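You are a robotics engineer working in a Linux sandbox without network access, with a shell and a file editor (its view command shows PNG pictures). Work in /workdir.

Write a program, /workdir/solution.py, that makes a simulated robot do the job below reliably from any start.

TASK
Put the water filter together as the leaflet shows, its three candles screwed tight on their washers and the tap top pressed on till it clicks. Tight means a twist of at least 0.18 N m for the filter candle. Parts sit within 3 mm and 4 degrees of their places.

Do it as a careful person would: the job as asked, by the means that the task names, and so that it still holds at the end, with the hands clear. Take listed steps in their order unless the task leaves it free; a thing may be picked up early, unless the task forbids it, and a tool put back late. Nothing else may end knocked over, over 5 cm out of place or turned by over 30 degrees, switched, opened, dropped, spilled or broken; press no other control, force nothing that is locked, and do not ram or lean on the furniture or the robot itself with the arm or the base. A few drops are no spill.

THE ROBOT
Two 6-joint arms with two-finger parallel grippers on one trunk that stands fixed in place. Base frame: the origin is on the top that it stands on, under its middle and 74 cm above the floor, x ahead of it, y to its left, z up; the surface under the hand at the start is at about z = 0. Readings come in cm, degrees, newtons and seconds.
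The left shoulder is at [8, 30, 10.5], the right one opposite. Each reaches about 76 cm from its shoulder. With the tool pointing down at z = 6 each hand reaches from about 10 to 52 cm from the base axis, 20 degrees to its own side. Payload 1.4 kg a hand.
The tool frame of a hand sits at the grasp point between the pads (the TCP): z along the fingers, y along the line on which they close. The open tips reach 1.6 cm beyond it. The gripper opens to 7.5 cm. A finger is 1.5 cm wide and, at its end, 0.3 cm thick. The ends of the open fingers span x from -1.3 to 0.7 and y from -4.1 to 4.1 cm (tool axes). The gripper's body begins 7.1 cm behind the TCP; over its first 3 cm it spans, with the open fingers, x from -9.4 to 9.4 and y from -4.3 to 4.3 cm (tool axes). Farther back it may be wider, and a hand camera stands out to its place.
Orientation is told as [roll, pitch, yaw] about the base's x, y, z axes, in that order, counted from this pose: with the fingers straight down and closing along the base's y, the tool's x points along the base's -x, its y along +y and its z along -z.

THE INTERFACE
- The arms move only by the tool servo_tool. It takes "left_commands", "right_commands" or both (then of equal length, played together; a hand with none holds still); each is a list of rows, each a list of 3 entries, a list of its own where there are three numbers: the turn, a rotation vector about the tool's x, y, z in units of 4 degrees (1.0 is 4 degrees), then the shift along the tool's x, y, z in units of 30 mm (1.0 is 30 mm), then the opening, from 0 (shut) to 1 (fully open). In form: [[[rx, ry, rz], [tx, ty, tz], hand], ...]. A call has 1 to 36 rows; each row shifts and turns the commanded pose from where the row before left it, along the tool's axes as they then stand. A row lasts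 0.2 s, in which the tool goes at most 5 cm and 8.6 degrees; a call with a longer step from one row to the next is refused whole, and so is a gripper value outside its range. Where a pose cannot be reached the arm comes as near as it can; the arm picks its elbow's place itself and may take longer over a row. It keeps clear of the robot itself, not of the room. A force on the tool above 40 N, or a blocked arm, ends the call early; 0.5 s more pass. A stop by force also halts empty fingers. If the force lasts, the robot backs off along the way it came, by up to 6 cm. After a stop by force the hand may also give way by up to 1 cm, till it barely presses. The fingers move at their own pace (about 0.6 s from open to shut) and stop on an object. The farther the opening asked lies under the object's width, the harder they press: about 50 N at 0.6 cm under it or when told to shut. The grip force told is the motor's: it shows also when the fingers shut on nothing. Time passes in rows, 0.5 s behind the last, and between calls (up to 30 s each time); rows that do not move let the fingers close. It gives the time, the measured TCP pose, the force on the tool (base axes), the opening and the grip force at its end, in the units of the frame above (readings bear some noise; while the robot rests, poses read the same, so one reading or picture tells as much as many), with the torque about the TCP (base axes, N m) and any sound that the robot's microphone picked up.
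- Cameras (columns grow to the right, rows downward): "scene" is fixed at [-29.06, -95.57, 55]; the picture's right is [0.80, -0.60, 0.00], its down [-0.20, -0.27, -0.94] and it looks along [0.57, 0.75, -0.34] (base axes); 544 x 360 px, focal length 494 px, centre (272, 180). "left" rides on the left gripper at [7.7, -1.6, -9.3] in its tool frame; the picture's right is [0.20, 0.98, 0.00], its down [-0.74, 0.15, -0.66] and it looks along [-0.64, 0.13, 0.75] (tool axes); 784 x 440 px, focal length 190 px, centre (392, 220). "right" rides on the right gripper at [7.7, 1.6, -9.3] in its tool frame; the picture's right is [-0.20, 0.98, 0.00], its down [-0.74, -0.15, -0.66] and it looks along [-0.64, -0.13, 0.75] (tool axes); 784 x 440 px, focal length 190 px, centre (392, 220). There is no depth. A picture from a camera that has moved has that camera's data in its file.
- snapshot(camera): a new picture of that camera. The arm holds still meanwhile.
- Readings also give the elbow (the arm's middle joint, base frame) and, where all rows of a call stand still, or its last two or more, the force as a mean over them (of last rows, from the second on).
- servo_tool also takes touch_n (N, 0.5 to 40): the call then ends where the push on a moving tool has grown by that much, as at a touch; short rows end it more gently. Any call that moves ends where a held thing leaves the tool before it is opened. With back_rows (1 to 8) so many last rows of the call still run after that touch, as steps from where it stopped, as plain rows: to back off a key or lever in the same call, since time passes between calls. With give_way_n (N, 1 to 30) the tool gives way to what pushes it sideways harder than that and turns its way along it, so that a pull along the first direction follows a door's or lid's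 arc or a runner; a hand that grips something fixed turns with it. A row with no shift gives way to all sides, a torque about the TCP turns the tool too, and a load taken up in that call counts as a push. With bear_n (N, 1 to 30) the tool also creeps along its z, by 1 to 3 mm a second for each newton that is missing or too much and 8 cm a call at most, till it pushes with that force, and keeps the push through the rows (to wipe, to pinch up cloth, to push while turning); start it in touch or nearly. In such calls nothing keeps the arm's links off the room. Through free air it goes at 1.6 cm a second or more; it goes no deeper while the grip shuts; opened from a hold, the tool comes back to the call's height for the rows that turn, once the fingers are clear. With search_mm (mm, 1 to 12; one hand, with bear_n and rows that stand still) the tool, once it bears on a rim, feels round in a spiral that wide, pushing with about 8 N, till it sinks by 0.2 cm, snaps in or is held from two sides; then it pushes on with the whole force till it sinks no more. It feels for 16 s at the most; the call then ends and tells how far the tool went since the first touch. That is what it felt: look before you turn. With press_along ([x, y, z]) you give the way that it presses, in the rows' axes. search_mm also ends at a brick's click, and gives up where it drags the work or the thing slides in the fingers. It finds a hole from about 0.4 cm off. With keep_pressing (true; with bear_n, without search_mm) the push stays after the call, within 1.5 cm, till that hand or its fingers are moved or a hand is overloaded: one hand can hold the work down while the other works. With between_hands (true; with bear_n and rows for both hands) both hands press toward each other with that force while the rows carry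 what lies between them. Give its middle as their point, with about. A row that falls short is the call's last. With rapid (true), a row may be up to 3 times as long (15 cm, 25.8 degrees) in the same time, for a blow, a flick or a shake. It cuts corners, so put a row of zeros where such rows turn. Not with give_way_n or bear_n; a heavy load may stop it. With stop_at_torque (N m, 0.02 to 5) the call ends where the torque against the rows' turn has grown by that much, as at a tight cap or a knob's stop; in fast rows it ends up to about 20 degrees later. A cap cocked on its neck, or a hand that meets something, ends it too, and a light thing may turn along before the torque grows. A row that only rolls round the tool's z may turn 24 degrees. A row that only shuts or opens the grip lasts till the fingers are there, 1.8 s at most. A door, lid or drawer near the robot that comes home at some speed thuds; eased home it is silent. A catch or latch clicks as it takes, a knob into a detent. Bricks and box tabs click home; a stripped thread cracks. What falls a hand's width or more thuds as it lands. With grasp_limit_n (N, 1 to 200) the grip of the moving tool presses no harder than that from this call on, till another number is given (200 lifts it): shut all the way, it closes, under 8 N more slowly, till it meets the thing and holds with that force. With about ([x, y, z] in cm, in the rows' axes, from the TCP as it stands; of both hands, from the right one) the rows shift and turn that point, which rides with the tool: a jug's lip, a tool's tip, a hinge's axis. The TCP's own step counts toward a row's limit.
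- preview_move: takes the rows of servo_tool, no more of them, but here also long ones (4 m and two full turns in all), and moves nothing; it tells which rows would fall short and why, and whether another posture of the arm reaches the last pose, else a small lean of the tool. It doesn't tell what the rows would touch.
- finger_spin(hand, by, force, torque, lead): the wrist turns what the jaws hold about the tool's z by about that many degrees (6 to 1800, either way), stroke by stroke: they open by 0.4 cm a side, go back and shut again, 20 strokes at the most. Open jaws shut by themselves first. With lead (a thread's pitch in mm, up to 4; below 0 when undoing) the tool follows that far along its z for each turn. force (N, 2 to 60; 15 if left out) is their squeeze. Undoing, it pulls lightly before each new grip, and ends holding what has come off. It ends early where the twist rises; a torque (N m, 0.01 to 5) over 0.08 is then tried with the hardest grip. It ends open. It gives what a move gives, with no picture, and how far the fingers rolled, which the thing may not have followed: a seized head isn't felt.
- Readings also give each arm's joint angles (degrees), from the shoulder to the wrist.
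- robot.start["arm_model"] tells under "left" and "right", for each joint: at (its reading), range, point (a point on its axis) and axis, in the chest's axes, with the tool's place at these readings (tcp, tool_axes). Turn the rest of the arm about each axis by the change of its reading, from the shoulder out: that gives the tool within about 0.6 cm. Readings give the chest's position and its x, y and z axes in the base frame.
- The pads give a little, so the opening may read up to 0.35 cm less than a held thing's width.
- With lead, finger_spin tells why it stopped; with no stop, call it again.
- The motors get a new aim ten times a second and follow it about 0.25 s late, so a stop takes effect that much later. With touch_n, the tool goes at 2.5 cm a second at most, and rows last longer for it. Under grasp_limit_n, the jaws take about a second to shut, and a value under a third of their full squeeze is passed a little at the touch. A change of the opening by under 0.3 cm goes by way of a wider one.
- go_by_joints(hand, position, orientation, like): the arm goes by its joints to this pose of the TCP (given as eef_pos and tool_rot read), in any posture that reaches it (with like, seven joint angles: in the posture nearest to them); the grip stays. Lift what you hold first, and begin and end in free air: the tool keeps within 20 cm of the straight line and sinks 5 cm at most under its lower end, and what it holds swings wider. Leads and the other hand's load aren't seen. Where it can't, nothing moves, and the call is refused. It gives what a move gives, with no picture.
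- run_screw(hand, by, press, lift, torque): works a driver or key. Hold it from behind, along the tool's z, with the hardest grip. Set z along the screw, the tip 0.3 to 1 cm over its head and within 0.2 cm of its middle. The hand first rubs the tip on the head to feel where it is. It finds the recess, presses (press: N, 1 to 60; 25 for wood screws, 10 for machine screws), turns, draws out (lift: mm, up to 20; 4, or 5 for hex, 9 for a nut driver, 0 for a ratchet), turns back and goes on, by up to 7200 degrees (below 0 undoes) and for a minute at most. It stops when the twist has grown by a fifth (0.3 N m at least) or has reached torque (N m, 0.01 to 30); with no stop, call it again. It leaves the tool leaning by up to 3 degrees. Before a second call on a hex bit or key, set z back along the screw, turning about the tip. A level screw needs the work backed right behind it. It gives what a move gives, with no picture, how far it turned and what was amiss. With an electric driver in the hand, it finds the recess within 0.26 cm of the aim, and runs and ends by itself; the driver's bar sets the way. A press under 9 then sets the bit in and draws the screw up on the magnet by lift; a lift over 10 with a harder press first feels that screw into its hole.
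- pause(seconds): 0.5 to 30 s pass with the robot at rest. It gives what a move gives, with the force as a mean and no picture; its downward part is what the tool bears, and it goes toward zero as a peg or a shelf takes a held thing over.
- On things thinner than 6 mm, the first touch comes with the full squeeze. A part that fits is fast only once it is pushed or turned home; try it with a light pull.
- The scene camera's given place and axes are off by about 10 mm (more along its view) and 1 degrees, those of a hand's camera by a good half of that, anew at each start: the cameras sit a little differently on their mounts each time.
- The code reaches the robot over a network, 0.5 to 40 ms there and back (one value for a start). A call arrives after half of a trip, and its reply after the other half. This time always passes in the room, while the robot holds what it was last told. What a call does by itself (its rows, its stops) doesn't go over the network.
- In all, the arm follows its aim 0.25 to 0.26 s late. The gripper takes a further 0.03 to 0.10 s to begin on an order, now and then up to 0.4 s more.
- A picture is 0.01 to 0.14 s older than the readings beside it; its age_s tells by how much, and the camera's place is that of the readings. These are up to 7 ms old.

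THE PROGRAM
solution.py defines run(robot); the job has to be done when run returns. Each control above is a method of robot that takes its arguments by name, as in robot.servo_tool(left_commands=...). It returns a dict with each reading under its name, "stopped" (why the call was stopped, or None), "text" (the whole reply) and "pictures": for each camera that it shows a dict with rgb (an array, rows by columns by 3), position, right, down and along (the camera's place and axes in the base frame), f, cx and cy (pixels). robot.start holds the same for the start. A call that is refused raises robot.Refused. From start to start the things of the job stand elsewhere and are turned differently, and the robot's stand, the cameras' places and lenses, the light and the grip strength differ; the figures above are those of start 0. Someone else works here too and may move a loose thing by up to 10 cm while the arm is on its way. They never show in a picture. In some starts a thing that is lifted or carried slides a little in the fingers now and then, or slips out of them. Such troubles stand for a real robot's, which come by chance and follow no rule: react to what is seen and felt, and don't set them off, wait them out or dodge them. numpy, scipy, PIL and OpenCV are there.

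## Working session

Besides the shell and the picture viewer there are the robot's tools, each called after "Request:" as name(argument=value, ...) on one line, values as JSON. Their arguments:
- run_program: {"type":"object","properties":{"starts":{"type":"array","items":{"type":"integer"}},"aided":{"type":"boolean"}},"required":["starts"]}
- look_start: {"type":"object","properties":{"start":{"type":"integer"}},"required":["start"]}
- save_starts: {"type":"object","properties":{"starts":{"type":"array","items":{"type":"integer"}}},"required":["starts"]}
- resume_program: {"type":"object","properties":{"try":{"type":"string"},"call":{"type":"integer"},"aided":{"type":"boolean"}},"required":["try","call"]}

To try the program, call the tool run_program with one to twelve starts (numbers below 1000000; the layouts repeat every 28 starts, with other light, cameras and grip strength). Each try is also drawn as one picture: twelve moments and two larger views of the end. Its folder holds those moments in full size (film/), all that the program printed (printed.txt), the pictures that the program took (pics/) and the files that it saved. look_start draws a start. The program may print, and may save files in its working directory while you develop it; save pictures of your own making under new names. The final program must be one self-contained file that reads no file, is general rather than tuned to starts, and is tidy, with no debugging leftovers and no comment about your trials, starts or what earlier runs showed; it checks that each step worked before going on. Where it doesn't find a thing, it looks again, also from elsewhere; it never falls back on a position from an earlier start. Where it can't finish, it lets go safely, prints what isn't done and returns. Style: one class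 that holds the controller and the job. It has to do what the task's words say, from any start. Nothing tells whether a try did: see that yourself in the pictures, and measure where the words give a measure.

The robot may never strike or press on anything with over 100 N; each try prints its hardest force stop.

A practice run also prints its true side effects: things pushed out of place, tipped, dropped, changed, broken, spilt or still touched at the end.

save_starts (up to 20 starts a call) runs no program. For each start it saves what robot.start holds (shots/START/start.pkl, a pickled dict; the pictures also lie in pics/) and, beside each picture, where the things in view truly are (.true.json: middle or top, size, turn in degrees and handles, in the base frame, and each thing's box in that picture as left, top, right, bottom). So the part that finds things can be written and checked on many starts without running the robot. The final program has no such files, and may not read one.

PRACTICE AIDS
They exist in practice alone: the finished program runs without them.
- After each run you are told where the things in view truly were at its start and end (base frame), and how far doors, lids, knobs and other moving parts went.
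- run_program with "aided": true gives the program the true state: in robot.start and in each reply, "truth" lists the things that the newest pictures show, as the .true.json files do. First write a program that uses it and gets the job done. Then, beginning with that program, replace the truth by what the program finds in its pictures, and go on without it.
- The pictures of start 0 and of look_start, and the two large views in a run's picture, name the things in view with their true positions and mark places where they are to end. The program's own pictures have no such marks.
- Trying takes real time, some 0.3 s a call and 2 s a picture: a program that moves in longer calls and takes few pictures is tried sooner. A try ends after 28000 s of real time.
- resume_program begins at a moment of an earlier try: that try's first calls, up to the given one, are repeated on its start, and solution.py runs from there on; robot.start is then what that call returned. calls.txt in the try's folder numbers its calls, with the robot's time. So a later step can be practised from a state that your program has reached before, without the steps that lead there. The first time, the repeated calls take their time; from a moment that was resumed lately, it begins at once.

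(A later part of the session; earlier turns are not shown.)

```bash
cd /workdir; cat src/f_*
```

```text
    # ------------------------------------------------------------ keeping clear

    def arm_spheres(self, hand, q, with_hand=True, gap=None):
        """Spheres that fill an arm, links first, for one or many sets of joint readings."""
        frames = self.true_frames(hand, q)
        groups = dict(LINK_SPHERES)
        if with_hand:
            groups[6] = hand_spheres(hand, self.arms[hand].gap if gap is None else gap)
        return np.concatenate([np.concatenate([apply(frames[i], s[:, :3]), np.broadcast_to(
            s[:, 3:], q.shape[:-1] + (len(s), 1))], -1) for i, s in groups.items()], -2)

    def clearance(self, hand, q, gap=None, load=None, ignore=(), fine=0.0):
        """Least distance of the arm and its load (part, pose in the hand) from everything else, for each q.

        In fine work the other arm is parked, and the fingers may come that much nearer than the rest.
        """
        spheres, links = self.arm_spheres(hand, q, True, gap), sum(map(len, LINK_SPHERES.values()))
        if load:
            shell = part_spheres(load[0].kind)
            spheres = np.hstack([spheres, np.dstack([apply(self.true_frames(hand, q)[6] @ load[1], shell[:, :3]),
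                                                     np.tile(shell[:, 3], (len(q), 1))])])
        upper_arm, tool = spheres[:, None, :7], spheres[:, links:][:, ::-2, None]
        least = 0.45 * ((norm((tool - upper_arm)[..., :3], axis=-1) - tool[..., 3] - upper_arm[..., 3]).min((1, 2)) - 0.3)
        least = np.minimum(least, abs(q[:, None] - self.arms[hand].refused).max(-1).min(1, initial=99) / 7 - 0.4)
        spheres = spheres[:, len(LINK_SPHERES[0]):]
        points, radii = spheres[..., :3], spheres[..., 3]
        gaps = np.minimum(points[..., 2] + 0.7 * (radii < 0.65), self.wall - 1.5 - points[..., 1])
        if self.room is None:
            self.room = distance_transform_edt(np.arange(1, 46) > self.clutter[..., None]) - 0.7
        cells = np.clip((points - [*TABLE[0, 0], 1]).round().astype(int), 0, np.array(self.room.shape) - 1)
        gaps = np.minimum(gaps, self.room[tuple(np.moveaxis(cells, -1, 0))] + 9 * (not self.clutter.any())) - radii
        other = OTHER[hand]
        balls = np.vstack([POLE_SPHERES, self.arm_spheres(other, PARKED[other] if fine else self.arms[other].q)])
        balls = balls[(balls[:, 3] > 1) | (np.arange(len(balls)) % 4 == 0)] + [0, 0, 0, 0.5]
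        rings = [(x, y, -9, r, z - 0.8 * r, z + 0.8 * r, 0.6) for x, y, z, r in balls] + [(*foot, 1) for foot in FEET]
        for part in self.parts:
            if part not in ignore and part is not self.arms[hand].held and not (load and part is load[0]):
                doubt = np.array([0, 0, -20, 10, 0, 0]) * (part in self.sought)
                rings += [(*ring, 1) for ring in solids(part.kind, self.pose(part)) + doubt]
        points, radii, gaps = points.reshape(-1, 3), radii.ravel(), gaps.ravel()
        for x, y, inner, outer, bottom, top, weight in rings:
            i = np.flatnonzero(abs(points[:, 1] - y) < outer + radii + 4 / weight)
            r, z = np.hypot(points[i, 0] - x, points[i, 1] - y), points[i, 2]
            dr, dz = np.maximum(inner - r, r - outer), np.maximum(bottom - z, z - top)
            distance = np.hypot(np.maximum(dr, 0), np.maximum(dz, 0)) + np.minimum(np.maximum(dr, dz), 0)
            gaps[i] = np.minimum(gaps[i], weight * (distance - radii[i]))
        gaps += (radii < 0.65) * np.clip(3 * gaps + 0.5, 0, fine)
        least = np.minimum(least, gaps.reshape(len(q), -1).min(1))
        return np.minimum(np.minimum(least, 0.6 * (joint_margin(q) - 1)), 4)

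    def load(self, hand):
        held = self.arms[hand].held
        return held and (held, held.pose)

    def vias(self, hand, ends):
        """Joint angles that a path between two others might pass: above and between them, and close round them."""
        tools, rng, count = self.true_frames(hand, ends)[6], self.rng, 400
        mix, side, (start, goal) = rng.random((3, count)), rng.integers(0, 2, count), ends[:, 0]
        swing = np.where(mix[0] < 0.5, ends[side, 0], start + (goal - start) * (2.6 * mix[0] - 1.45))
        radius = norm(tools[:, :2, 3] - shoulder(hand)[:2, 3], axis=1)[side] * np.where(mix[1] < 0.4, 1, 0.4 + 0.7 * mix[1])
        height = tools[side, 2, 3] + mix[2] ** 1.5 * (max(tools[:, 2, 3].max() + 8, 32) - tools[side, 2, 3])
        yaw = (heading(tools[:, :2, 1]) - 90 - ends[:, 0])[side] * (mix[0] < 0.4)
        tilt = np.minimum(lean(tools)[side] + rng.uniform(0, 1, count) ** 2 * 35, 65)
        far = self.joints_for(hand, shift(*shoulder(hand)[:2, 3], 0) @ turn(2, swing) @ shift(radius, 0, height)
                              @ tool_pose(yaw, tilt))
        up, back = np.array([(4, 0), (0, 4), (3, 3), (8, 0), (0, 8), (6, 6)]).T[..., None]
        behind = self.joints_for(hand, shift(0, 0, up) @ tools @ shift(0, 0, -back)).reshape(-1, 6)
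        near = ends[side] + rng.normal([0, -10, 0, 0, 0, 0], [5, 10, 12, 18, 18, 15], (count, 6)) * mix[2, :, None]
        return [(behind, 12), (far, 80), (near, 50)]

    def route(self, hand, goal, spare):
        """Joint angles of the corners of a path to the goal's joint angles with this much room, if any."""
        ends, load = np.array([self.arms[hand].q, goal]), self.load(hand)
        tools, at_ends = self.true_frames(hand, ends)[6], self.clearance(hand, ends, load=load)

        def roomy(qs):
            way = norm(self.true_frames(hand, qs)[6][:, None, :3, 3] - tools[:, :3, 3], axis=-1)
            return self.clearance(hand, qs, load=load) > np.minimum((at_ends - 0.3 + 0.08 * spare * way).min(1), spare)

        def passable(a, b):
            return roomy(np.linspace(a, b, int(travel(a, b) / 2))).all()
        if at_ends[1] < -0.5:
            return []
        if passable(*ends):
            return ends
        nodes = np.vstack([ends] + [qs[roomy(qs)][:most] for qs, most in self.vias(hand, ends)])
        lengths, checked = travel(nodes[:, None], nodes), set()
        for _ in range(400):
            before = dijkstra(lengths ** 1.1, indices=1, return_predecessors=True)[1]
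            if before[0] < 0:
                break
            path = [0]
            while path[-1] != 1:
                path.append(before[path[-1]])
            for a, b in set(zip(path, path[1:])) - checked:
                if not passable(nodes[a], nodes[b]):
                    lengths[a, b] = lengths[b, a] = 0
                    break
                checked.add((a, b))
            else:
                return nodes[path]
        return []

    # ------------------------------------------------------------ moving

    def play(self, hand, poses, **options):
        """Leads a hand through poses, given as its readings would be; tells why it was stopped, if it was."""
        arm = self.arms[hand]
        q = joint_angles(hand, np.array(poses)) - JOINT_MIDDLE
        poses = link_frames(hand, JOINT_MIDDLE + np.clip(q, -JOINT_RANGE - 1, JOINT_RANGE + 1))[6]
        poses = [pose for a, b in zip([arm.aim, *poses], poses) for pose in between(a, b, 4.8, 8.4)]
        for first in range(0, len(poses), 36):
            chunk = np.array(poses[first:first + 36])
            steps = [as_motion(step) for step in inv([arm.aim, *chunk[:-1]]) @ chunk]
            rows = [[(s[3:] / (4 * DEG)).tolist(), (s[:3] / 3).tolist(), float(arm.gap / FULL_GAP)] for s in steps]
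            try:
                reply = self.robot.servo_tool(**{hand + "_commands": rows}, **options)
            except self.robot.Refused as refusal:
                raise Setback("a move was refused (%s)" % refusal)
            self.take_reading(reply, hand, joint_angles(hand, chunk))
            hindered = next((why for why in ("out of reach", "leant on something") if why in reply["text"]), None)
            stopped = reply["stopped"] or hindered
            arm.aim = self.read_pose(hand) if stopped else chunk[-1]
            if hindered:
                arm.refused = np.vstack([arm.refused, arm.q])
            if arm.held and not arm.gap and not self.grips(hand):
                raise Setback("the %s has slipped out of the fingers" % arm.held.kind)
            if stopped:
                return stopped
        return None

    def grips(self, hand):
        gap = self.reply[hand + "_finger_gap"]
        return gap > 0.15 and abs(gap - self.arms[hand].hold.width + 0.1) < 0.4

    def go(self, hand, goal):
        """Takes the tool to the pose by a free path."""
        arm, q = self.arms[hand], self.joints_for(hand, goal)
        corners = next(filter(len, (self.route(hand, q, spare) for spare in (1.8, 1.3, 0.9))), None)
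        if corners is None:
            arm.refused = np.vstack([arm.refused, q])
            raise Setback("no free path for the %s hand" % hand)
        corners, poses = np.vstack([joint_angles(hand, arm.aim), corners[1:] + arm.trim]), []
        for a, b in zip(corners, corners[1:]):
            fine = link_frames(hand, np.linspace(a, b, 13))[6]
            steps = np.array([as_motion(step) for step in inv(fine[:-1]) @ fine[1:]])
            rows = 12 * 1.57 * max(norm(steps[:, :3], axis=1).max() / 3, norm(steps[:, 3:], axis=1).max() / (6.5 * DEG))
            share = (1 - np.cos(np.linspace(0, np.pi, int(rows) + 3)[1:, None])) / 2
            poses += list(link_frames(hand, a + share * (b - a))[6])
        stopped = self.play(hand, poses)
        if stopped or norm((self.read_pose(hand) - arm.aim)[:3, 3]) > 2:
            raise Setback("the %s hand did not arrive (%s)" % (hand, stopped))
        self.note_trailing(hand)

    def line(self, hand, goal, step=1.0):
        """Readings along a straight line to the pose, in steps of at most this length."""
        arm = self.arms[hand]
        end = link_frames(hand, self.joints_for(hand, goal) + arm.trim)[6]
        return between(arm.aim, end, step, min(6 * step, 7))

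    def slide(self, hand, goal, step=1.0, **options):
        return self.play(hand, self.line(hand, goal, step), **options)

    def settle(self, hand, goal, within=1.3):
        """Slides to the pose through free air."""
        stopped = self.slide(hand, goal)
        self.note("settle", hand, goal)
        self.insist_on_arrival(hand, goal, 0 if stopped else within)
        self.note_trailing(hand)

    def insist_on_arrival(self, hand, goal, within):
        """A pose that the hand is kept from is shunned from then on."""
        arm = self.arms[hand]
        if norm((self.pose(hand) - goal)[:3, 3]) > within:
            arm.refused, arm.trim = np.vstack([arm.refused, self.joints_for(hand, goal)]), np.zeros(6)
            raise Setback("the %s hand was held up" % hand)

    def note_trailing(self, hand):
        """The soft joints rest a little off their aim; later moves allow for that."""
        arm = self.arms[hand]
        off = norm((link_frames(hand, arm.q + arm.trim)[6] - arm.aim)[:3, 3])
        arm.trim += np.clip(1.5 * off, 0.3, 0.8) * np.clip(joint_angles(hand, arm.aim) - arm.q - arm.trim, -2, 2)

    def set_gap(self, hand, gap, **options):
        self.arms[hand].gap = gap
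        self.play(hand, [self.arms[hand].aim], **options)

    def clear_of(self, hand, T, distance):
        """Of the poses that far behind or above T, the one with the freest straight way."""
        level, share = shift(*T[:3, 3]) @ turn(2, heading(T[:2, 1]) - 90), np.array([[0.35], [0.7], [1]])
        slope, tilt = grid(np.arange(10, 91, 16), [0, 6, 12, -6]).T
        poses = (level @ shift(-distance * share * np.cos(slope * DEG), 0, distance * share * np.sin(slope * DEG))
                 @ turn(1, -tilt * share) @ inv(level) @ T)
        free = self.clearance(hand, self.joints_for(hand, poses.reshape(-1, 4, 4)), load=self.load(hand), fine=0.6)
        free = np.minimum(free, 2).reshape(3, -1)
        return poses[-1, (free.mean(0) + free.min(0) - abs(slope + lean(T) - 90) / 150 - abs(tilt) / 50).argmax()]

    def rise(self, hand, height):
        """Straight up, tilting outward no more than the joints need."""
        start, poses = self.pose(hand), []
        outward = turn(2, self.arms[hand].q[0])
        tilts = outward @ turn(1, -np.arange(0, 50.0)) @ inv(outward)
        for z in np.linspace(start[2, 3], height, 12)[1:]:
            q = self.joints_for(hand, shift(*start[:2, 3], z) @ tilts @ shift(*-start[:3, 3]) @ start)
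            poses.append(link_frames(hand, q[np.minimum(joint_margin(q), 6).argmax()])[6])
        self.play(hand, poses)

    def stations(self, hand, spots):
        """Tool poses for rows of swing, radius, height and yaw, each as upright as the joints allow."""
        swing, radius, height, yaw = spots.T[..., None]
        T = (shift(*shoulder(hand)[:2, 3], 0) @ turn(2, swing) @ shift(radius, 0, height)
             @ tool_pose(yaw, np.arange(-8, 56, 5.0)))
        q = joint_angles(hand, T @ inv(as_pose(self.arms[hand].errors[42:])))
        return T[np.arange(len(T)), np.minimum(joint_margin(q), 9).argmax(1)]

    def look_for(self, wanted, hands=SIDES):
        """Scans from the place that best shows the table cells with these weights."""
        some = (wanted > 0.001) & (TABLE % 3 == 0).all(-1)
        cells, weights, covered = TABLE[some], wanted[some], self.coverage[some]
        options = []
        for hand in hands:
            arm = self.arms[hand]
            tools = self.stations(hand, grid(np.arange(-90, 91, 15), [17, 25, 33, 42, 50], [14, 19, 25], [-40, 0, 40]))
            cameras = tools @ arm.camera.pose
            seen = apply(inv(cameras), np.c_[cells, np.ones(len(cells))])
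            way, height = cameras[:, None, :2, 3] - cells, cameras[:, 2, 3, None]
            shown = sample(arm.sight.free, project(arm.sight, seen) * 1.1 - 0.1 * arm.sight.centre, cv2.BORDER_CONSTANT)
            for kind, T in self.scene():
                if SOLIDS[kind][0, 3] > 2:
                    along = np.clip(((T[:2, 3] - cells) * way).sum(-1) / (way ** 2).sum(-1), 0,
                                    (T[2, 3] + SOLIDS[kind][:, 5].max()) / height)
                    shown *= norm(cells + along[..., None] * way - T[:2, 3], axis=-1) > SOLIDS[kind][0, 3]
            q = self.joints_for(hand, tools)
            better = np.maximum(shown * sharpness(norm(way, axis=-1), height) - 0.9 * covered, 0)
            gain = better @ weights / (1 + abs(q - arm.q).max(1) / 300)
            for earlier in self.sightings:
                gain[(abs(q - earlier.q).max(1) < 8) & (earlier.hand == hand) & (earlier.round == self.round)] *= 0.3
            free = np.flatnonzero(self.clearance(hand, q, load=self.load(hand)) > 2.5)
            options += [(gain[i], hand, tools[i]) for i in free]
        for _, hand, tool in sorted(options, key=lambda option: -option[0])[:6]:
            try:
                self.go(hand, tool)
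            except Setback:
                continue
            self.scan(hand)
            return

    def survey(self):
        """Looks round until all parts are found and both cameras have seen them from several sides."""
        for hand in SIDES:
            self.scan(hand, self.robot.start["pictures"][hand])
        for hand in SIDES:
            self.rise(hand, 24)
            self.scan(hand)
        for count in range(24):
            if count >= 6 and sum(not part.missed for part in self.parts) == sum(COUNTS.values()):
                break
            self.look_for(self.unseen(), [list(SIDES)[count % 2]] if count < 6 else SIDES)
        self.map_room(exploring=False)
        self.table *= (self.clutter == 0) & (TABLE[..., 1] < self.wall)

    def unseen(self):
        """How little each cell of the table within reach has been seen in this round of looking."""
        x, y = np.moveaxis(TABLE, -1, 0)
        cells = (x > 0) & (x < 68) & (y > -40) & (y < self.wall) & (np.hypot(x - 6, abs(y) - 30) > 9)
        for part in self.parts:
            if not part.parent and not part.missed:
                cells &= norm(TABLE - part.pose[:2, 3], axis=-1) > SOLIDS[part.kind][0, 3] + 1.5
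        return cells * (1.05 - self.coverage) * (1 - 0.8 * (self.clutter > 0))

    def search(self, kind):
        """Looks from new places, in widening circles round where a part of this kind was, until all are seen."""
        self.round, self.coverage = self.round + 1, np.zeros(TABLE.shape[:2])
        for count in range(18):
            self.sought, self.stray = self.lost(kind), STRAY + 3 * count
            if not self.sought and len(self.all_of(kind)) == COUNTS[kind]:
                break
            near = sum(np.exp(-(norm(TABLE - part.pose[:2, 3], axis=-1) / self.stray) ** 2) for part in self.sought)
            self.look_for(self.unseen() * (near + 0.01))
        self.sought, self.stray = [], STRAY
        if all(part.seat or part in self.lost(kind) for part in self.all_of(kind)):
            raise Setback("the %s is nowhere to be seen" % kind, gravity=5)

    def hidden(self, part, eyes):
        """How much of the line from each eye to a part runs through other parts."""
        line = np.linspace(middle(part.kind, self.pose(part)), eyes, 12)[..., None, :]
        rings = np.vstack([solids(kind, T) for kind, T in self.scene(part)]) + [0, 0, 0, 0.8, -0.8, 0.8]
        inside = norm(line[..., :2] - rings[:, :2], axis=-1) < rings[:, 3]
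        return (inside & (line[..., 2] > rings[:, 4]) & (line[..., 2] < rings[:, 5])).any(-1).mean(0)

    def inspect(self, hand, part, sideways=False):
        """Looks at a part from another side, if asked as squarely across its axis as can be."""
        T, radius, arm = self.pose(part), bounding_ball(part.kind)[1], self.arms[hand]
        centre = middle(part.kind, T)
        away, tilt, back = grid(np.arange(-90, 91, 15), np.arange(-10, 71, 10), radius + np.array([2, 4, 8])).T
        tools = shift(*centre) @ tool_pose(heading(centre - shoulder(hand)[:3, 3]) + away, tilt) @ shift(-2.5, 0, -back)
        q, eyes = self.joints_for(hand, tools), (tools @ arm.camera.pose)[:, :3, 3]
        worth = np.minimum(norm(q - arm.q, axis=1), 40) + self.rng.uniform(0, 20, len(q))
        worth += 100 * np.minimum(self.clearance(hand, q, load=self.load(hand)), 2.2)
        if radius < 6:
            worth -= 100 * np.sqrt(self.hidden(part, eyes))
        if sideways:
            worth -= 100 * abs(unit(eyes - centre) @ T[:3, 2]) + 3 * back
        else:
            worth -= 0.3 * abs(tilt - 10) + abs(back - 4 - radius)
        self.go(hand, tools[worth.argmax()])
        return self.look(hand)

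    def nearer_hand(self, part):
        return "left" if self.pose(part)[1, 3] > -5 else "right"

    def study(self, part):
        """Tells from several sides how a part that may have been upset rests; only after a fall, also on its head."""
        hand, ways, misfits = self.nearer_hand(part), rests(part.kind), []
        ways = ways[part.fell | (ways[:, 2, 2] > -0.5)]
        self.park(OTHER[hand])
        for count in range(6):
            view, before = self.inspect(hand, part, sideways=True), part.pose
            fits = [self.try_rest(view, part, middle(part.kind, before), rest, 0.4) for rest in ways]
            if not any(fit and fit.good for fit in fits):
                self.put(part, None, before, on_level(part.kind, before, 0.7, 5))
                if count > 2 * len(misfits):
                    part.missed = 1
                    raise Setback("the %s is not where it was" % part.kind)
                continue
            misfits.append([fit.misfit if fit else 2 for fit in fits])
            total = np.sum(misfits, 0)
            best = total.argmin()
            fit = self.try_rest(view, part, middle(part.kind, before), ways[best], 0.4)
            self.note("study", part, view, fits, total)
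            if fit and fit.good:
                self.adopt(part, fit)
                if len(misfits) > 1 and total[ways[:, :3, 2] @ ways[best, :3, 2] < 0.7].min() > total[best] + 0.4:
                    break
        part.upset = False

    def is_parked(self, hand):
        return abs(self.arms[hand].q - PARKED[hand]).max() < 4

    def busy_hand(self):
        return max(SIDES, key=lambda hand: norm(self.arms[hand].q - PARKED[hand]))

    def park(self, hand):
        """Folds an arm away, which leaves the table to the other."""
        if not self.is_parked(hand):
            self.go(hand, self.true_frames(hand, PARKED[hand])[6])
```

```bash
cd /workdir; cat src/g_* src/h_*
```

```text
    # ------------------------------------------------------------ choosing grips

    def ease(self, hand, part, hold, tools, rises):
        """How freely the hand can hold the part with each tool pose, raised by these heights (below 0: not at all)."""
        ease = np.full(len(tools), 2.0)
        for up in rises:
            i = np.flatnonzero(ease > 0)
            q = self.joints_for(hand, shift(0, 0, up) @ tools[i])
            i, q = i[joint_margin(q) > 1], q[joint_margin(q) > 1]
            before, ease = ease[i], np.full(len(ease), -1.0)
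            if len(i):
                ease[i] = np.minimum(before, self.clearance(hand, q, hold.width + hold.play, ignore=[part], fine=1.4))
        away = (heading(tools[:, :2, 1]) - heading(tools[:, :2, 3] - shoulder(hand)[:2, 3]) + 90) % 360 - 180
        comfort = 1 - (abs(away) / 150) ** 1.5 - abs(lean(tools) - 14) / 100
        return np.where(ease > 0, ease * (0.6 + 0.4 * comfort) * (1 - abs(tools[:, 2, 1])), -1)

    def grip_eases(self, hand, part, T, rises, leaning=False):
        """The ease for each stance, tilt and yaw of the grip, with the part at T.

        Only a part that has fallen over is held with the fingers leaning back.
        """
        hold = HOLDS[part.kind]
        ways = stances(hold, leaning)
        way, tilts, yaws = grid(np.arange(len(ways)), TILTS, YAWS).T
        tools = squared(T) @ turn(2, yaws) @ grip_pose(hold, tilts, *ways[way.astype(int)].T)
        tried = ((tilts >= 0) | lies(self.pose(part))) & (tools[:, 2, 2] < -0.2) & (abs(tools[:, 2, 1]) < 0.35)
        eases = np.full(len(tools), -1.0)
        eases[tried] = self.ease(hand, part, hold, tools[tried], rises)
        return eases.reshape(-1, len(TILTS), len(YAWS))

    def pick_eases(self, hand, part):
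        T = self.pose(part)
        return self.grip_eases(hand, part, T, self.rises(part, part.parent), not part.parent and stands(T))

    def rises(self, part, on):
        """The least and the greatest height at which a part is held over the part it goes on (None: the table)."""
        return [0, 4] if on is None else [0.3, 10.5 if part.kind == "tank" else SEATS[part.kind].entry + 2]

    def best_grip(self, hand, part, picks, places, turned=None):
        """The easiest way to take a part and to set it down, given the ease of each."""
        both = np.minimum(picks[..., None], places[:, :, None]) + 0.2 * (picks[..., None] + places[:, :, None])
        if turned is not None:
            both[:, :, abs((YAWS - YAWS[:, None] - turned + 60) % 120 - 60) > 5] = -9
        way, tilt, pick, _ = np.unravel_index(both.argmax(), both.shape)
        hold, ease = HOLDS[part.kind], min(both.max() / 1.4, picks[way, tilt, pick] + 0.2)
        side, roll = stances(hold, True)[way]
        grip, square = (turn(2, YAWS[pick]) @ grip_pose(hold, TILTS[tilt], side, r) for r in (roll, 0))
        return Record(hand=hand, part=part, ease=ease, hold=hold, grip=grip, square=square)

    def side_plan(self, part):
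        """The easiest grip across the middle of a part that lies, or that stands on its head and is to lie."""
        T, hold = self.pose(part), SIDE_HOLDS[part.kind]
        tilts, yaws, skews = (grid(TILTS, heading(T[:2, 2]) + np.array([0, 180]), np.linspace(-1, 1, 9) * hold.skew)
                              if lies(T) else grid(TILTS, YAWS, [0])).T
        tools, square = (shift(*middle(part.kind, T)[:2], 0) @ turn(2, yaws + skew) @ grip_pose(hold, tilts)
                         for skew in (skews, 0))
        worth = 1 - abs(tilts - 10) / 150 - abs(skews) / 80 if lies(T) else np.minimum(abs(tilts) / 32, 1) ** 2
        eases = np.array([self.ease(hand, part, hold, tools, self.rises(part, None)) * worth for hand in SIDES])
        hand, best = np.unravel_index(eases.argmax(), eases.shape)
        return Record(hand=list(SIDES)[hand], part=part, ease=eases.max(), hold=hold, spot=None,
                      grip=inv(squared(T)) @ tools[best], square=inv(squared(T)) @ square[best])

    def lying_seat(self, hand, part):
        """A place and a direction to lay the held part in, from which it can be taken to its seat.

        Where the hand cannot tilt far enough, the part is let go at a slant, from which it tips over.
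        """
        kind, (x, _, z), best = part.kind, part.pose[:3, 2], (0.2, None)
        level, seat = np.degrees(np.arctan(-z / x)), self.next_seat(kind)
        flat, slanted = (on_table(kind, tool_pose(YAWS[::2], tilt) @ part.pose) for tilt in (level, np.clip(level, -34, 30)))
        places = self.supposing(part, flat[0], lambda: {h: self.seat_eases(h, part, seat) for h in SIDES})

        def onward():
            return max(0.25, *(self.best_grip(h, part, self.pick_eases(h, part), places[h]).ease for h in SIDES))
        for spot in shift(*self.free_spots(part)[:40].T, 0):
            eases = self.ease(hand, part, self.arms[hand].hold, spot @ slanted @ inv(part.pose), self.rises(part, None))
            for i in np.flatnonzero(eases > best[0]):
                worth = min(eases[i], self.supposing(part, spot @ flat[i], onward))
                if worth > best[0]:
                    best = worth, Record(on=None, pose=spot @ slanted[i], rest=spot @ flat[i])
            if best[0] > 1:
                break
        return best[1]

    def seat_eases(self, hand, part, seat):
        """Like grip_eases at the seat, where a canted part makes up for a hand that is tilted too little."""
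        upright = self.grip_eases(hand, part, self.seat_pose(seat), self.rises(part, seat.on))
        eases = upright.copy()
        for steps in range(1, SEATS[part.kind].cant // 4 + 1):
            eases[:, :-steps] = np.maximum(eases[:, :-steps], upright[:, steps:] * cant_worth(part.kind, 4 * steps))
        return eases

    def direct_plan(self, part, seat):
        turned = heading(self.seat_pose(seat)[:2, 0]) - heading(self.pose(part)[:2, 0]) if part.kind == "deck" else None
        plans = [self.best_grip(hand, part, self.pick_eases(hand, part), self.seat_eases(hand, part, seat), turned)
                 for hand in SIDES]
        return max(plans, key=lambda plan: plan.ease + 0.3 * (plan.hand == "left" and plan.ease > 0.9))

    def free_spots(self, part):
        """Places on the table with room round them for the part, the best first."""
        room = distance_transform_edt((self.clutter == 0) & (TABLE[..., 1] < self.wall) & (TABLE[..., 0] > 14))
        for other in self.parts:
            for x, y, _, radius, *_ in solids(other.kind, other.pose) if other is not part and not other.parent else []:
                room = np.minimum(room, norm(TABLE - (x, y), axis=-1) - radius)
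        room = room[::3, ::3] - max(SOLIDS[part.kind][0, 3], bounding_ball(part.kind)[0][2])
        spots, room = TABLE[::3, ::3][room > 2.5], room[room > 2.5]
        way = norm(spots - self.pose(part)[:2, 3], axis=1) + 2 * abs(norm(spots - [6, 30], axis=1) - 40)
        return spots[np.argsort(way / 10 - np.minimum(room, 6))]

    def supposing(self, part, T, question):
        """The answer to the question if the part rested on the table at this pose."""
        before, (part.parent, part.pose) = (part.parent, part.pose), (None, T)
        answer = question()
        part.parent, part.pose = before
        return answer

    def relay_plan(self, part, worth):
        """A way to stand the part at another spot, for which the function tells how much that is worth."""
        picks, best = {hand: self.pick_eases(hand, part) for hand in SIDES}, Record(ease=-9)
        hands = [hand for hand in SIDES if picks[hand].max() > 0]
        for spot in self.free_spots(part)[:60] if hands else []:
            plan = max((self.best_grip(hand, part, picks[hand], self.grip_eases(
                hand, part, shift(*spot, 0), self.rises(part, None))) for hand in hands), key=lambda plan: plan.ease)
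            if plan.ease > best.ease + 0.05:
                plan.ease, plan.spot = min(plan.ease, self.supposing(part, shift(*spot, 0), worth)), spot
                best = max(best, plan, key=lambda plan: plan.ease)
            if best.ease > 1.2:
                break
        return best

    def easing_move(self, part, seat):
        """The best move that makes a part easier to fit: of the part itself, or of another that is in the way."""
        def access():
            return max(self.pick_eases(hand, part).max() for hand in SIDES)
        moves, now = [self.relay_plan(part, lambda: self.direct_plan(part, seat).ease)], access()
        if not stands(self.pose(part)) and moves[0].ease < 0.7:
            moves.append(self.side_plan(part))
        for other in self.parts if now < 0.8 else []:
            if (other is not part and not other.parent and other.kind != "base"
                    and self.supposing(other, shift(-99, 0, 0), access) > now + 0.4):
                moves.append(self.relay_plan(other, access))
        return max(moves, key=lambda move: move.ease)

    def turn_seat(self, hand, part, seat):
        """Turns and cants the seat the way that suits the hand that holds the part; gives the ease of that."""
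        yaws, cants = grid(np.arange(0, 360, 120 if part.kind == "deck" and seat.on else 5),
                           np.arange(0, SEATS[part.kind].cant + 1 if seat.on else 1, 4)).T
        toward = turn(2, heading(part.pose[1, :2]) - 90) @ shift(0, 0, SEATS[part.kind].entry)
        raised = shift(0, 0, SOLIDS[part.kind][:, 3].max() * np.sin(cants * DEG))
        poses = shift(*seat.place) @ turn(2, yaws) @ toward @ raised @ turn(1, -cants) @ inv(toward)
        tools = self.pose(seat.on) @ poses @ inv(part.pose)
        ease = self.ease(hand, part, self.arms[hand].hold, tools, self.rises(part, seat.on))
        best = (ease * cant_worth(part.kind, cants)).argmax()
        seat.pose, seat.rest = poses[best], shift(*seat.place) @ turn(2, yaws[best])
        return ease.max()

    # ------------------------------------------------------------ taking and placing

    def confirm(self, hand, *parts):
        """Looks, and insists that these parts are where they are thought to be."""
        parts = [self.whole(part) for part in parts if part]
        before = [self.pose(part) for part in parts]
        for part in parts:
            part.missed = 0
        self.look(hand)
        for part, T in zip(parts, before):
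            if part.missed or norm((self.pose(part) - T)[:3, 3]) > 2:
                raise Setback("the %s is not where it was" % part.kind)

    def come_near(self, hand, goal, *parts):
        """Goes to the goal (a function of the estimate), with a look at the parts on the way."""
        stops = [shift(0, 0, up) @ goal() @ shift(0, 0, -back) for up, back in ((6, 5), (3, 7), (0, 9), (9, 0), (0, 5))]
        free = self.clearance(hand, self.joints_for(hand, np.array(stops)), load=self.load(hand)) > 1.5
        if free.any() and norm((self.pose(hand) - goal())[:3, 3]) > 12:
            self.go(hand, stops[free.argmax()])
            self.confirm(hand, *parts)
        self.go(hand, goal())
        self.confirm(hand, *parts)

    def pick(self, plan):
        """Takes a part and lifts it."""
        hand, part, arm, hold = plan.hand, plan.part, self.arms[plan.hand], plan.hold
        lift = self.rises(part, part.parent)[-1]

        def tool(up):
            return shift(0, 0, up) @ squared(self.pose(part)) @ plan.grip
        self.park(OTHER[hand])
        arm.hold, arm.gap = hold, hold.width + hold.play
        above = min(SOLIDS[part.kind][:, 5].max() - hold.low + 2, lift) if stands(self.pose(part)) else lift
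        self.come_near(hand, lambda: tool(above), part)
        self.settle(hand, tool(0.2))
        self.confirm(hand, part)
        for _ in range(3):
            if norm((self.pose(hand) - tool(0))[:3, 3]) > 0.13:
                self.settle(hand, tool(0))
        self.insist_on_arrival(hand, tool(0), 0.4)
        if hold.low < 0.5:
            self.slide(hand, tool(-0.6), 0.3)
        self.set_gap(hand, 0)
        self.note("shut", hand, part)
        if not self.grips(hand):
            part.missed, part.upset = 1, True
            raise Setback("the fingers missed the %s" % part.kind)
        self.attach(part, hand)
        arm.held, part.pose = part, inv(plan.square) @ plan.grip @ part.pose
        self.centre_in_fingers(part)
        part.gripped = part.pose
        self.settle(hand, shift(0, 0, lift) @ self.pose(hand), within=3)
        self.confirm(hand, part)

    def centre_in_fingers(self, part):
        """Closing fingers draw a part to their middle, and shake it a little."""
        pinch = inv(part.pose) @ PINCH
        self.loosen(part, adjoint(pinch) @ spread([0.05, 0.3, 0.05], [2, 1.2, 2]) @ adjoint(pinch).T)
        point, across = np.r_[unit(pinch[:2, 3]) * HOLDS[part.kind].radius, pinch[2, 3]], part.pose[1, :3]
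        row, off = np.r_[across, np.cross(point, across)], apply(part.pose, point)[1]
        self.learn(self.relative(part, part.parent)[1], np.outer(row, row) / 0.05 ** 2, -row * off / 0.05 ** 2)

    def seat_pose(self, seat, up=0.0):
        return self.pose(seat.on) @ shift(0, 0, up) @ seat.pose

    def off_seat(self, part, seat):
        """The small motion that leads from the seat to the part."""
        return as_motion(inv(self.seat_pose(seat)) @ self.pose(part))

    def hover(self, hand, part, seat):
        """Brings the held part over its seat."""
        top = self.rises(part, seat.on)[-1]
        self.come_near(hand, lambda: self.seat_pose(seat, top) @ inv(part.pose), seat.on and part, seat.on)

    def line_up(self, hand, part, seat, up):
        """Holds the part that high over its seat, and in line with it."""
        self.settle(hand, self.seat_pose(seat, up) @ inv(part.pose))
        self.confirm(hand, part, seat.on)
        for _ in range(3):
            self.note("hover", hand, part, seat)
            if norm(self.off_seat(part, seat)[:2]) < 0.11:
                break
            self.settle(hand, self.seat_pose(seat, up) @ inv(part.pose))

    def lower(self, hand, part, seat, up, wiggle=0.0):
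        """Aims the part at that height over its seat, circling if asked; gives the height that it reaches."""
        poses = self.line(hand, self.seat_pose(seat, up) @ inv(part.pose), 0.3)
        if wiggle:
            share = np.linspace(0, 1, 21)
            radius, angle = wiggle * np.minimum(1, np.minimum(2 * share, 8 - 8 * share)), 5 * np.pi * share
            poses += list(shift(radius * np.cos(angle), radius * np.sin(angle), 0) @ poses[-1])
        stopped = self.play(hand, poses)
        self.note("lower", hand, part, seat, up, wiggle)
        if stopped:
            raise Setback("the %s hand was stopped (%s)" % (hand, stopped))
        return self.off_seat(part, seat)[2]

    def insert(self, hand, part, seat):
        """Leads the part down into its seat; where it stays on the rim, it is eased in or lifted and led in anew."""
        entry = SEATS[part.kind].entry
        for _ in range(4):
            self.line_up(hand, part, seat, entry + 0.55)
            for up in np.linspace(entry, -0.35, 2 + int(entry + 0.2))[1:]:
                if not any(self.lower(hand, part, seat, up, wiggle) < max(up + 0.35, 0.2) for wiggle in (0, 0.3, 0.5)):
                    break
            if self.off_seat(part, seat)[2] < max(0.2, entry / 4):
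                return
            self.look(hand)
        raise Setback("the %s does not go in" % part.kind)

    def press_till_click(self, hand, part, seat):
        for up in (-0.7, -1.1, -1.6, -2.2):
            if "snap" in self.heard:
                return
            self.lower(hand, part, seat, up)
        if "snap" not in self.heard:
            raise Setback("the %s does not click" % part.kind)

    def release(self, hand, part, seat):
        """Takes the push off a part and lets go of it."""
        arm = self.arms[hand]
        self.slide(hand, self.pose(hand))
        self.set_gap(hand, arm.hold.width + arm.hold.play)
        arm.held, seat.pose = None, seat.rest
        self.put(part, seat.on, seat.pose, spread(0.25, [3, 3, 1]) if seat.on else on_level(part.kind, seat.pose, 0.3, 2))
        if seat.on:
            self.loosen_stack(0.05)

    def draw_back(self, hand):
        self.settle(hand, self.clear_of(hand, self.pose(hand), 3.5), within=2.2)

    def loosen_stack(self, by):
        """Allows for the filter having been nudged along the table."""
        self.loosen(self.all_of("base")[0], spread([by, by, 0], [0, 0, 9 * by]))

    def sits_right(self, hand, part, seat):
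        """Tells, if need be from several sides, whether a part that was let go sits as it should."""
        self.draw_back(hand)
        for count in range(4):
            fit = (self.inspect(hand, part) if count else self.look(hand)).fits[part.at]
            off = self.off_seat(part, seat)
            self.note("seated", hand, part, seat)
            right = (norm(off[:2]) < (0.2 if part.kind in LOOSE_FITS else 0.35) and off[2] < 0.2
                     and norm(off[3:5]) < 1.2 * DEG + 0.1 / SOLIDS[part.kind][0, 3])
            if right and fit and fit.good:
                break
            self.loosen(part, spread(0.15, [2, 2, 0.5]))
        if part.missed and part.kind != "tank":
            self.lose(part)
            return False
        if right:
            matrix = inv(spread([0.06, 0.06, 0.02], [0.2, 0.2, 90]))
            self.learn(self.relative(part, seat.on)[1], matrix, -matrix @ off)
        return right

    def lose(self, part):
        """Takes it that the part has fallen on the table."""
        below = shift(*self.pose(part)[:2, 3], 0)
        self.put(part, None, below, on_level(part.kind, below, 0.3, 2))
        part.missed, part.upset, part.fell = 2, True, True

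    def set_down(self, hand, part, spot=None):
        """Puts the held part on the table: at this spot, or at the first free one that the hand gets at."""
        if self.arms[hand].hold is HOLDS[part.kind]:
            seats = (make_seat(None, (*at, 0)) for at in (self.free_spots(part) if spot is None else [spot]))
            seat = next((seat for seat in seats if self.turn_seat(hand, part, seat) > 0.4), None)
        else:
            seat = self.lying_seat(hand, part)
        if not seat:
            raise Setback("there is no room to set the %s down" % part.kind)
        self.hover(hand, part, seat)
        self.lower(hand, part, seat, -0.3)
        self.release(hand, part, seat)
        part.upset = lies(part.pose)
        self.draw_back(hand)
        self.confirm(hand, part)
```

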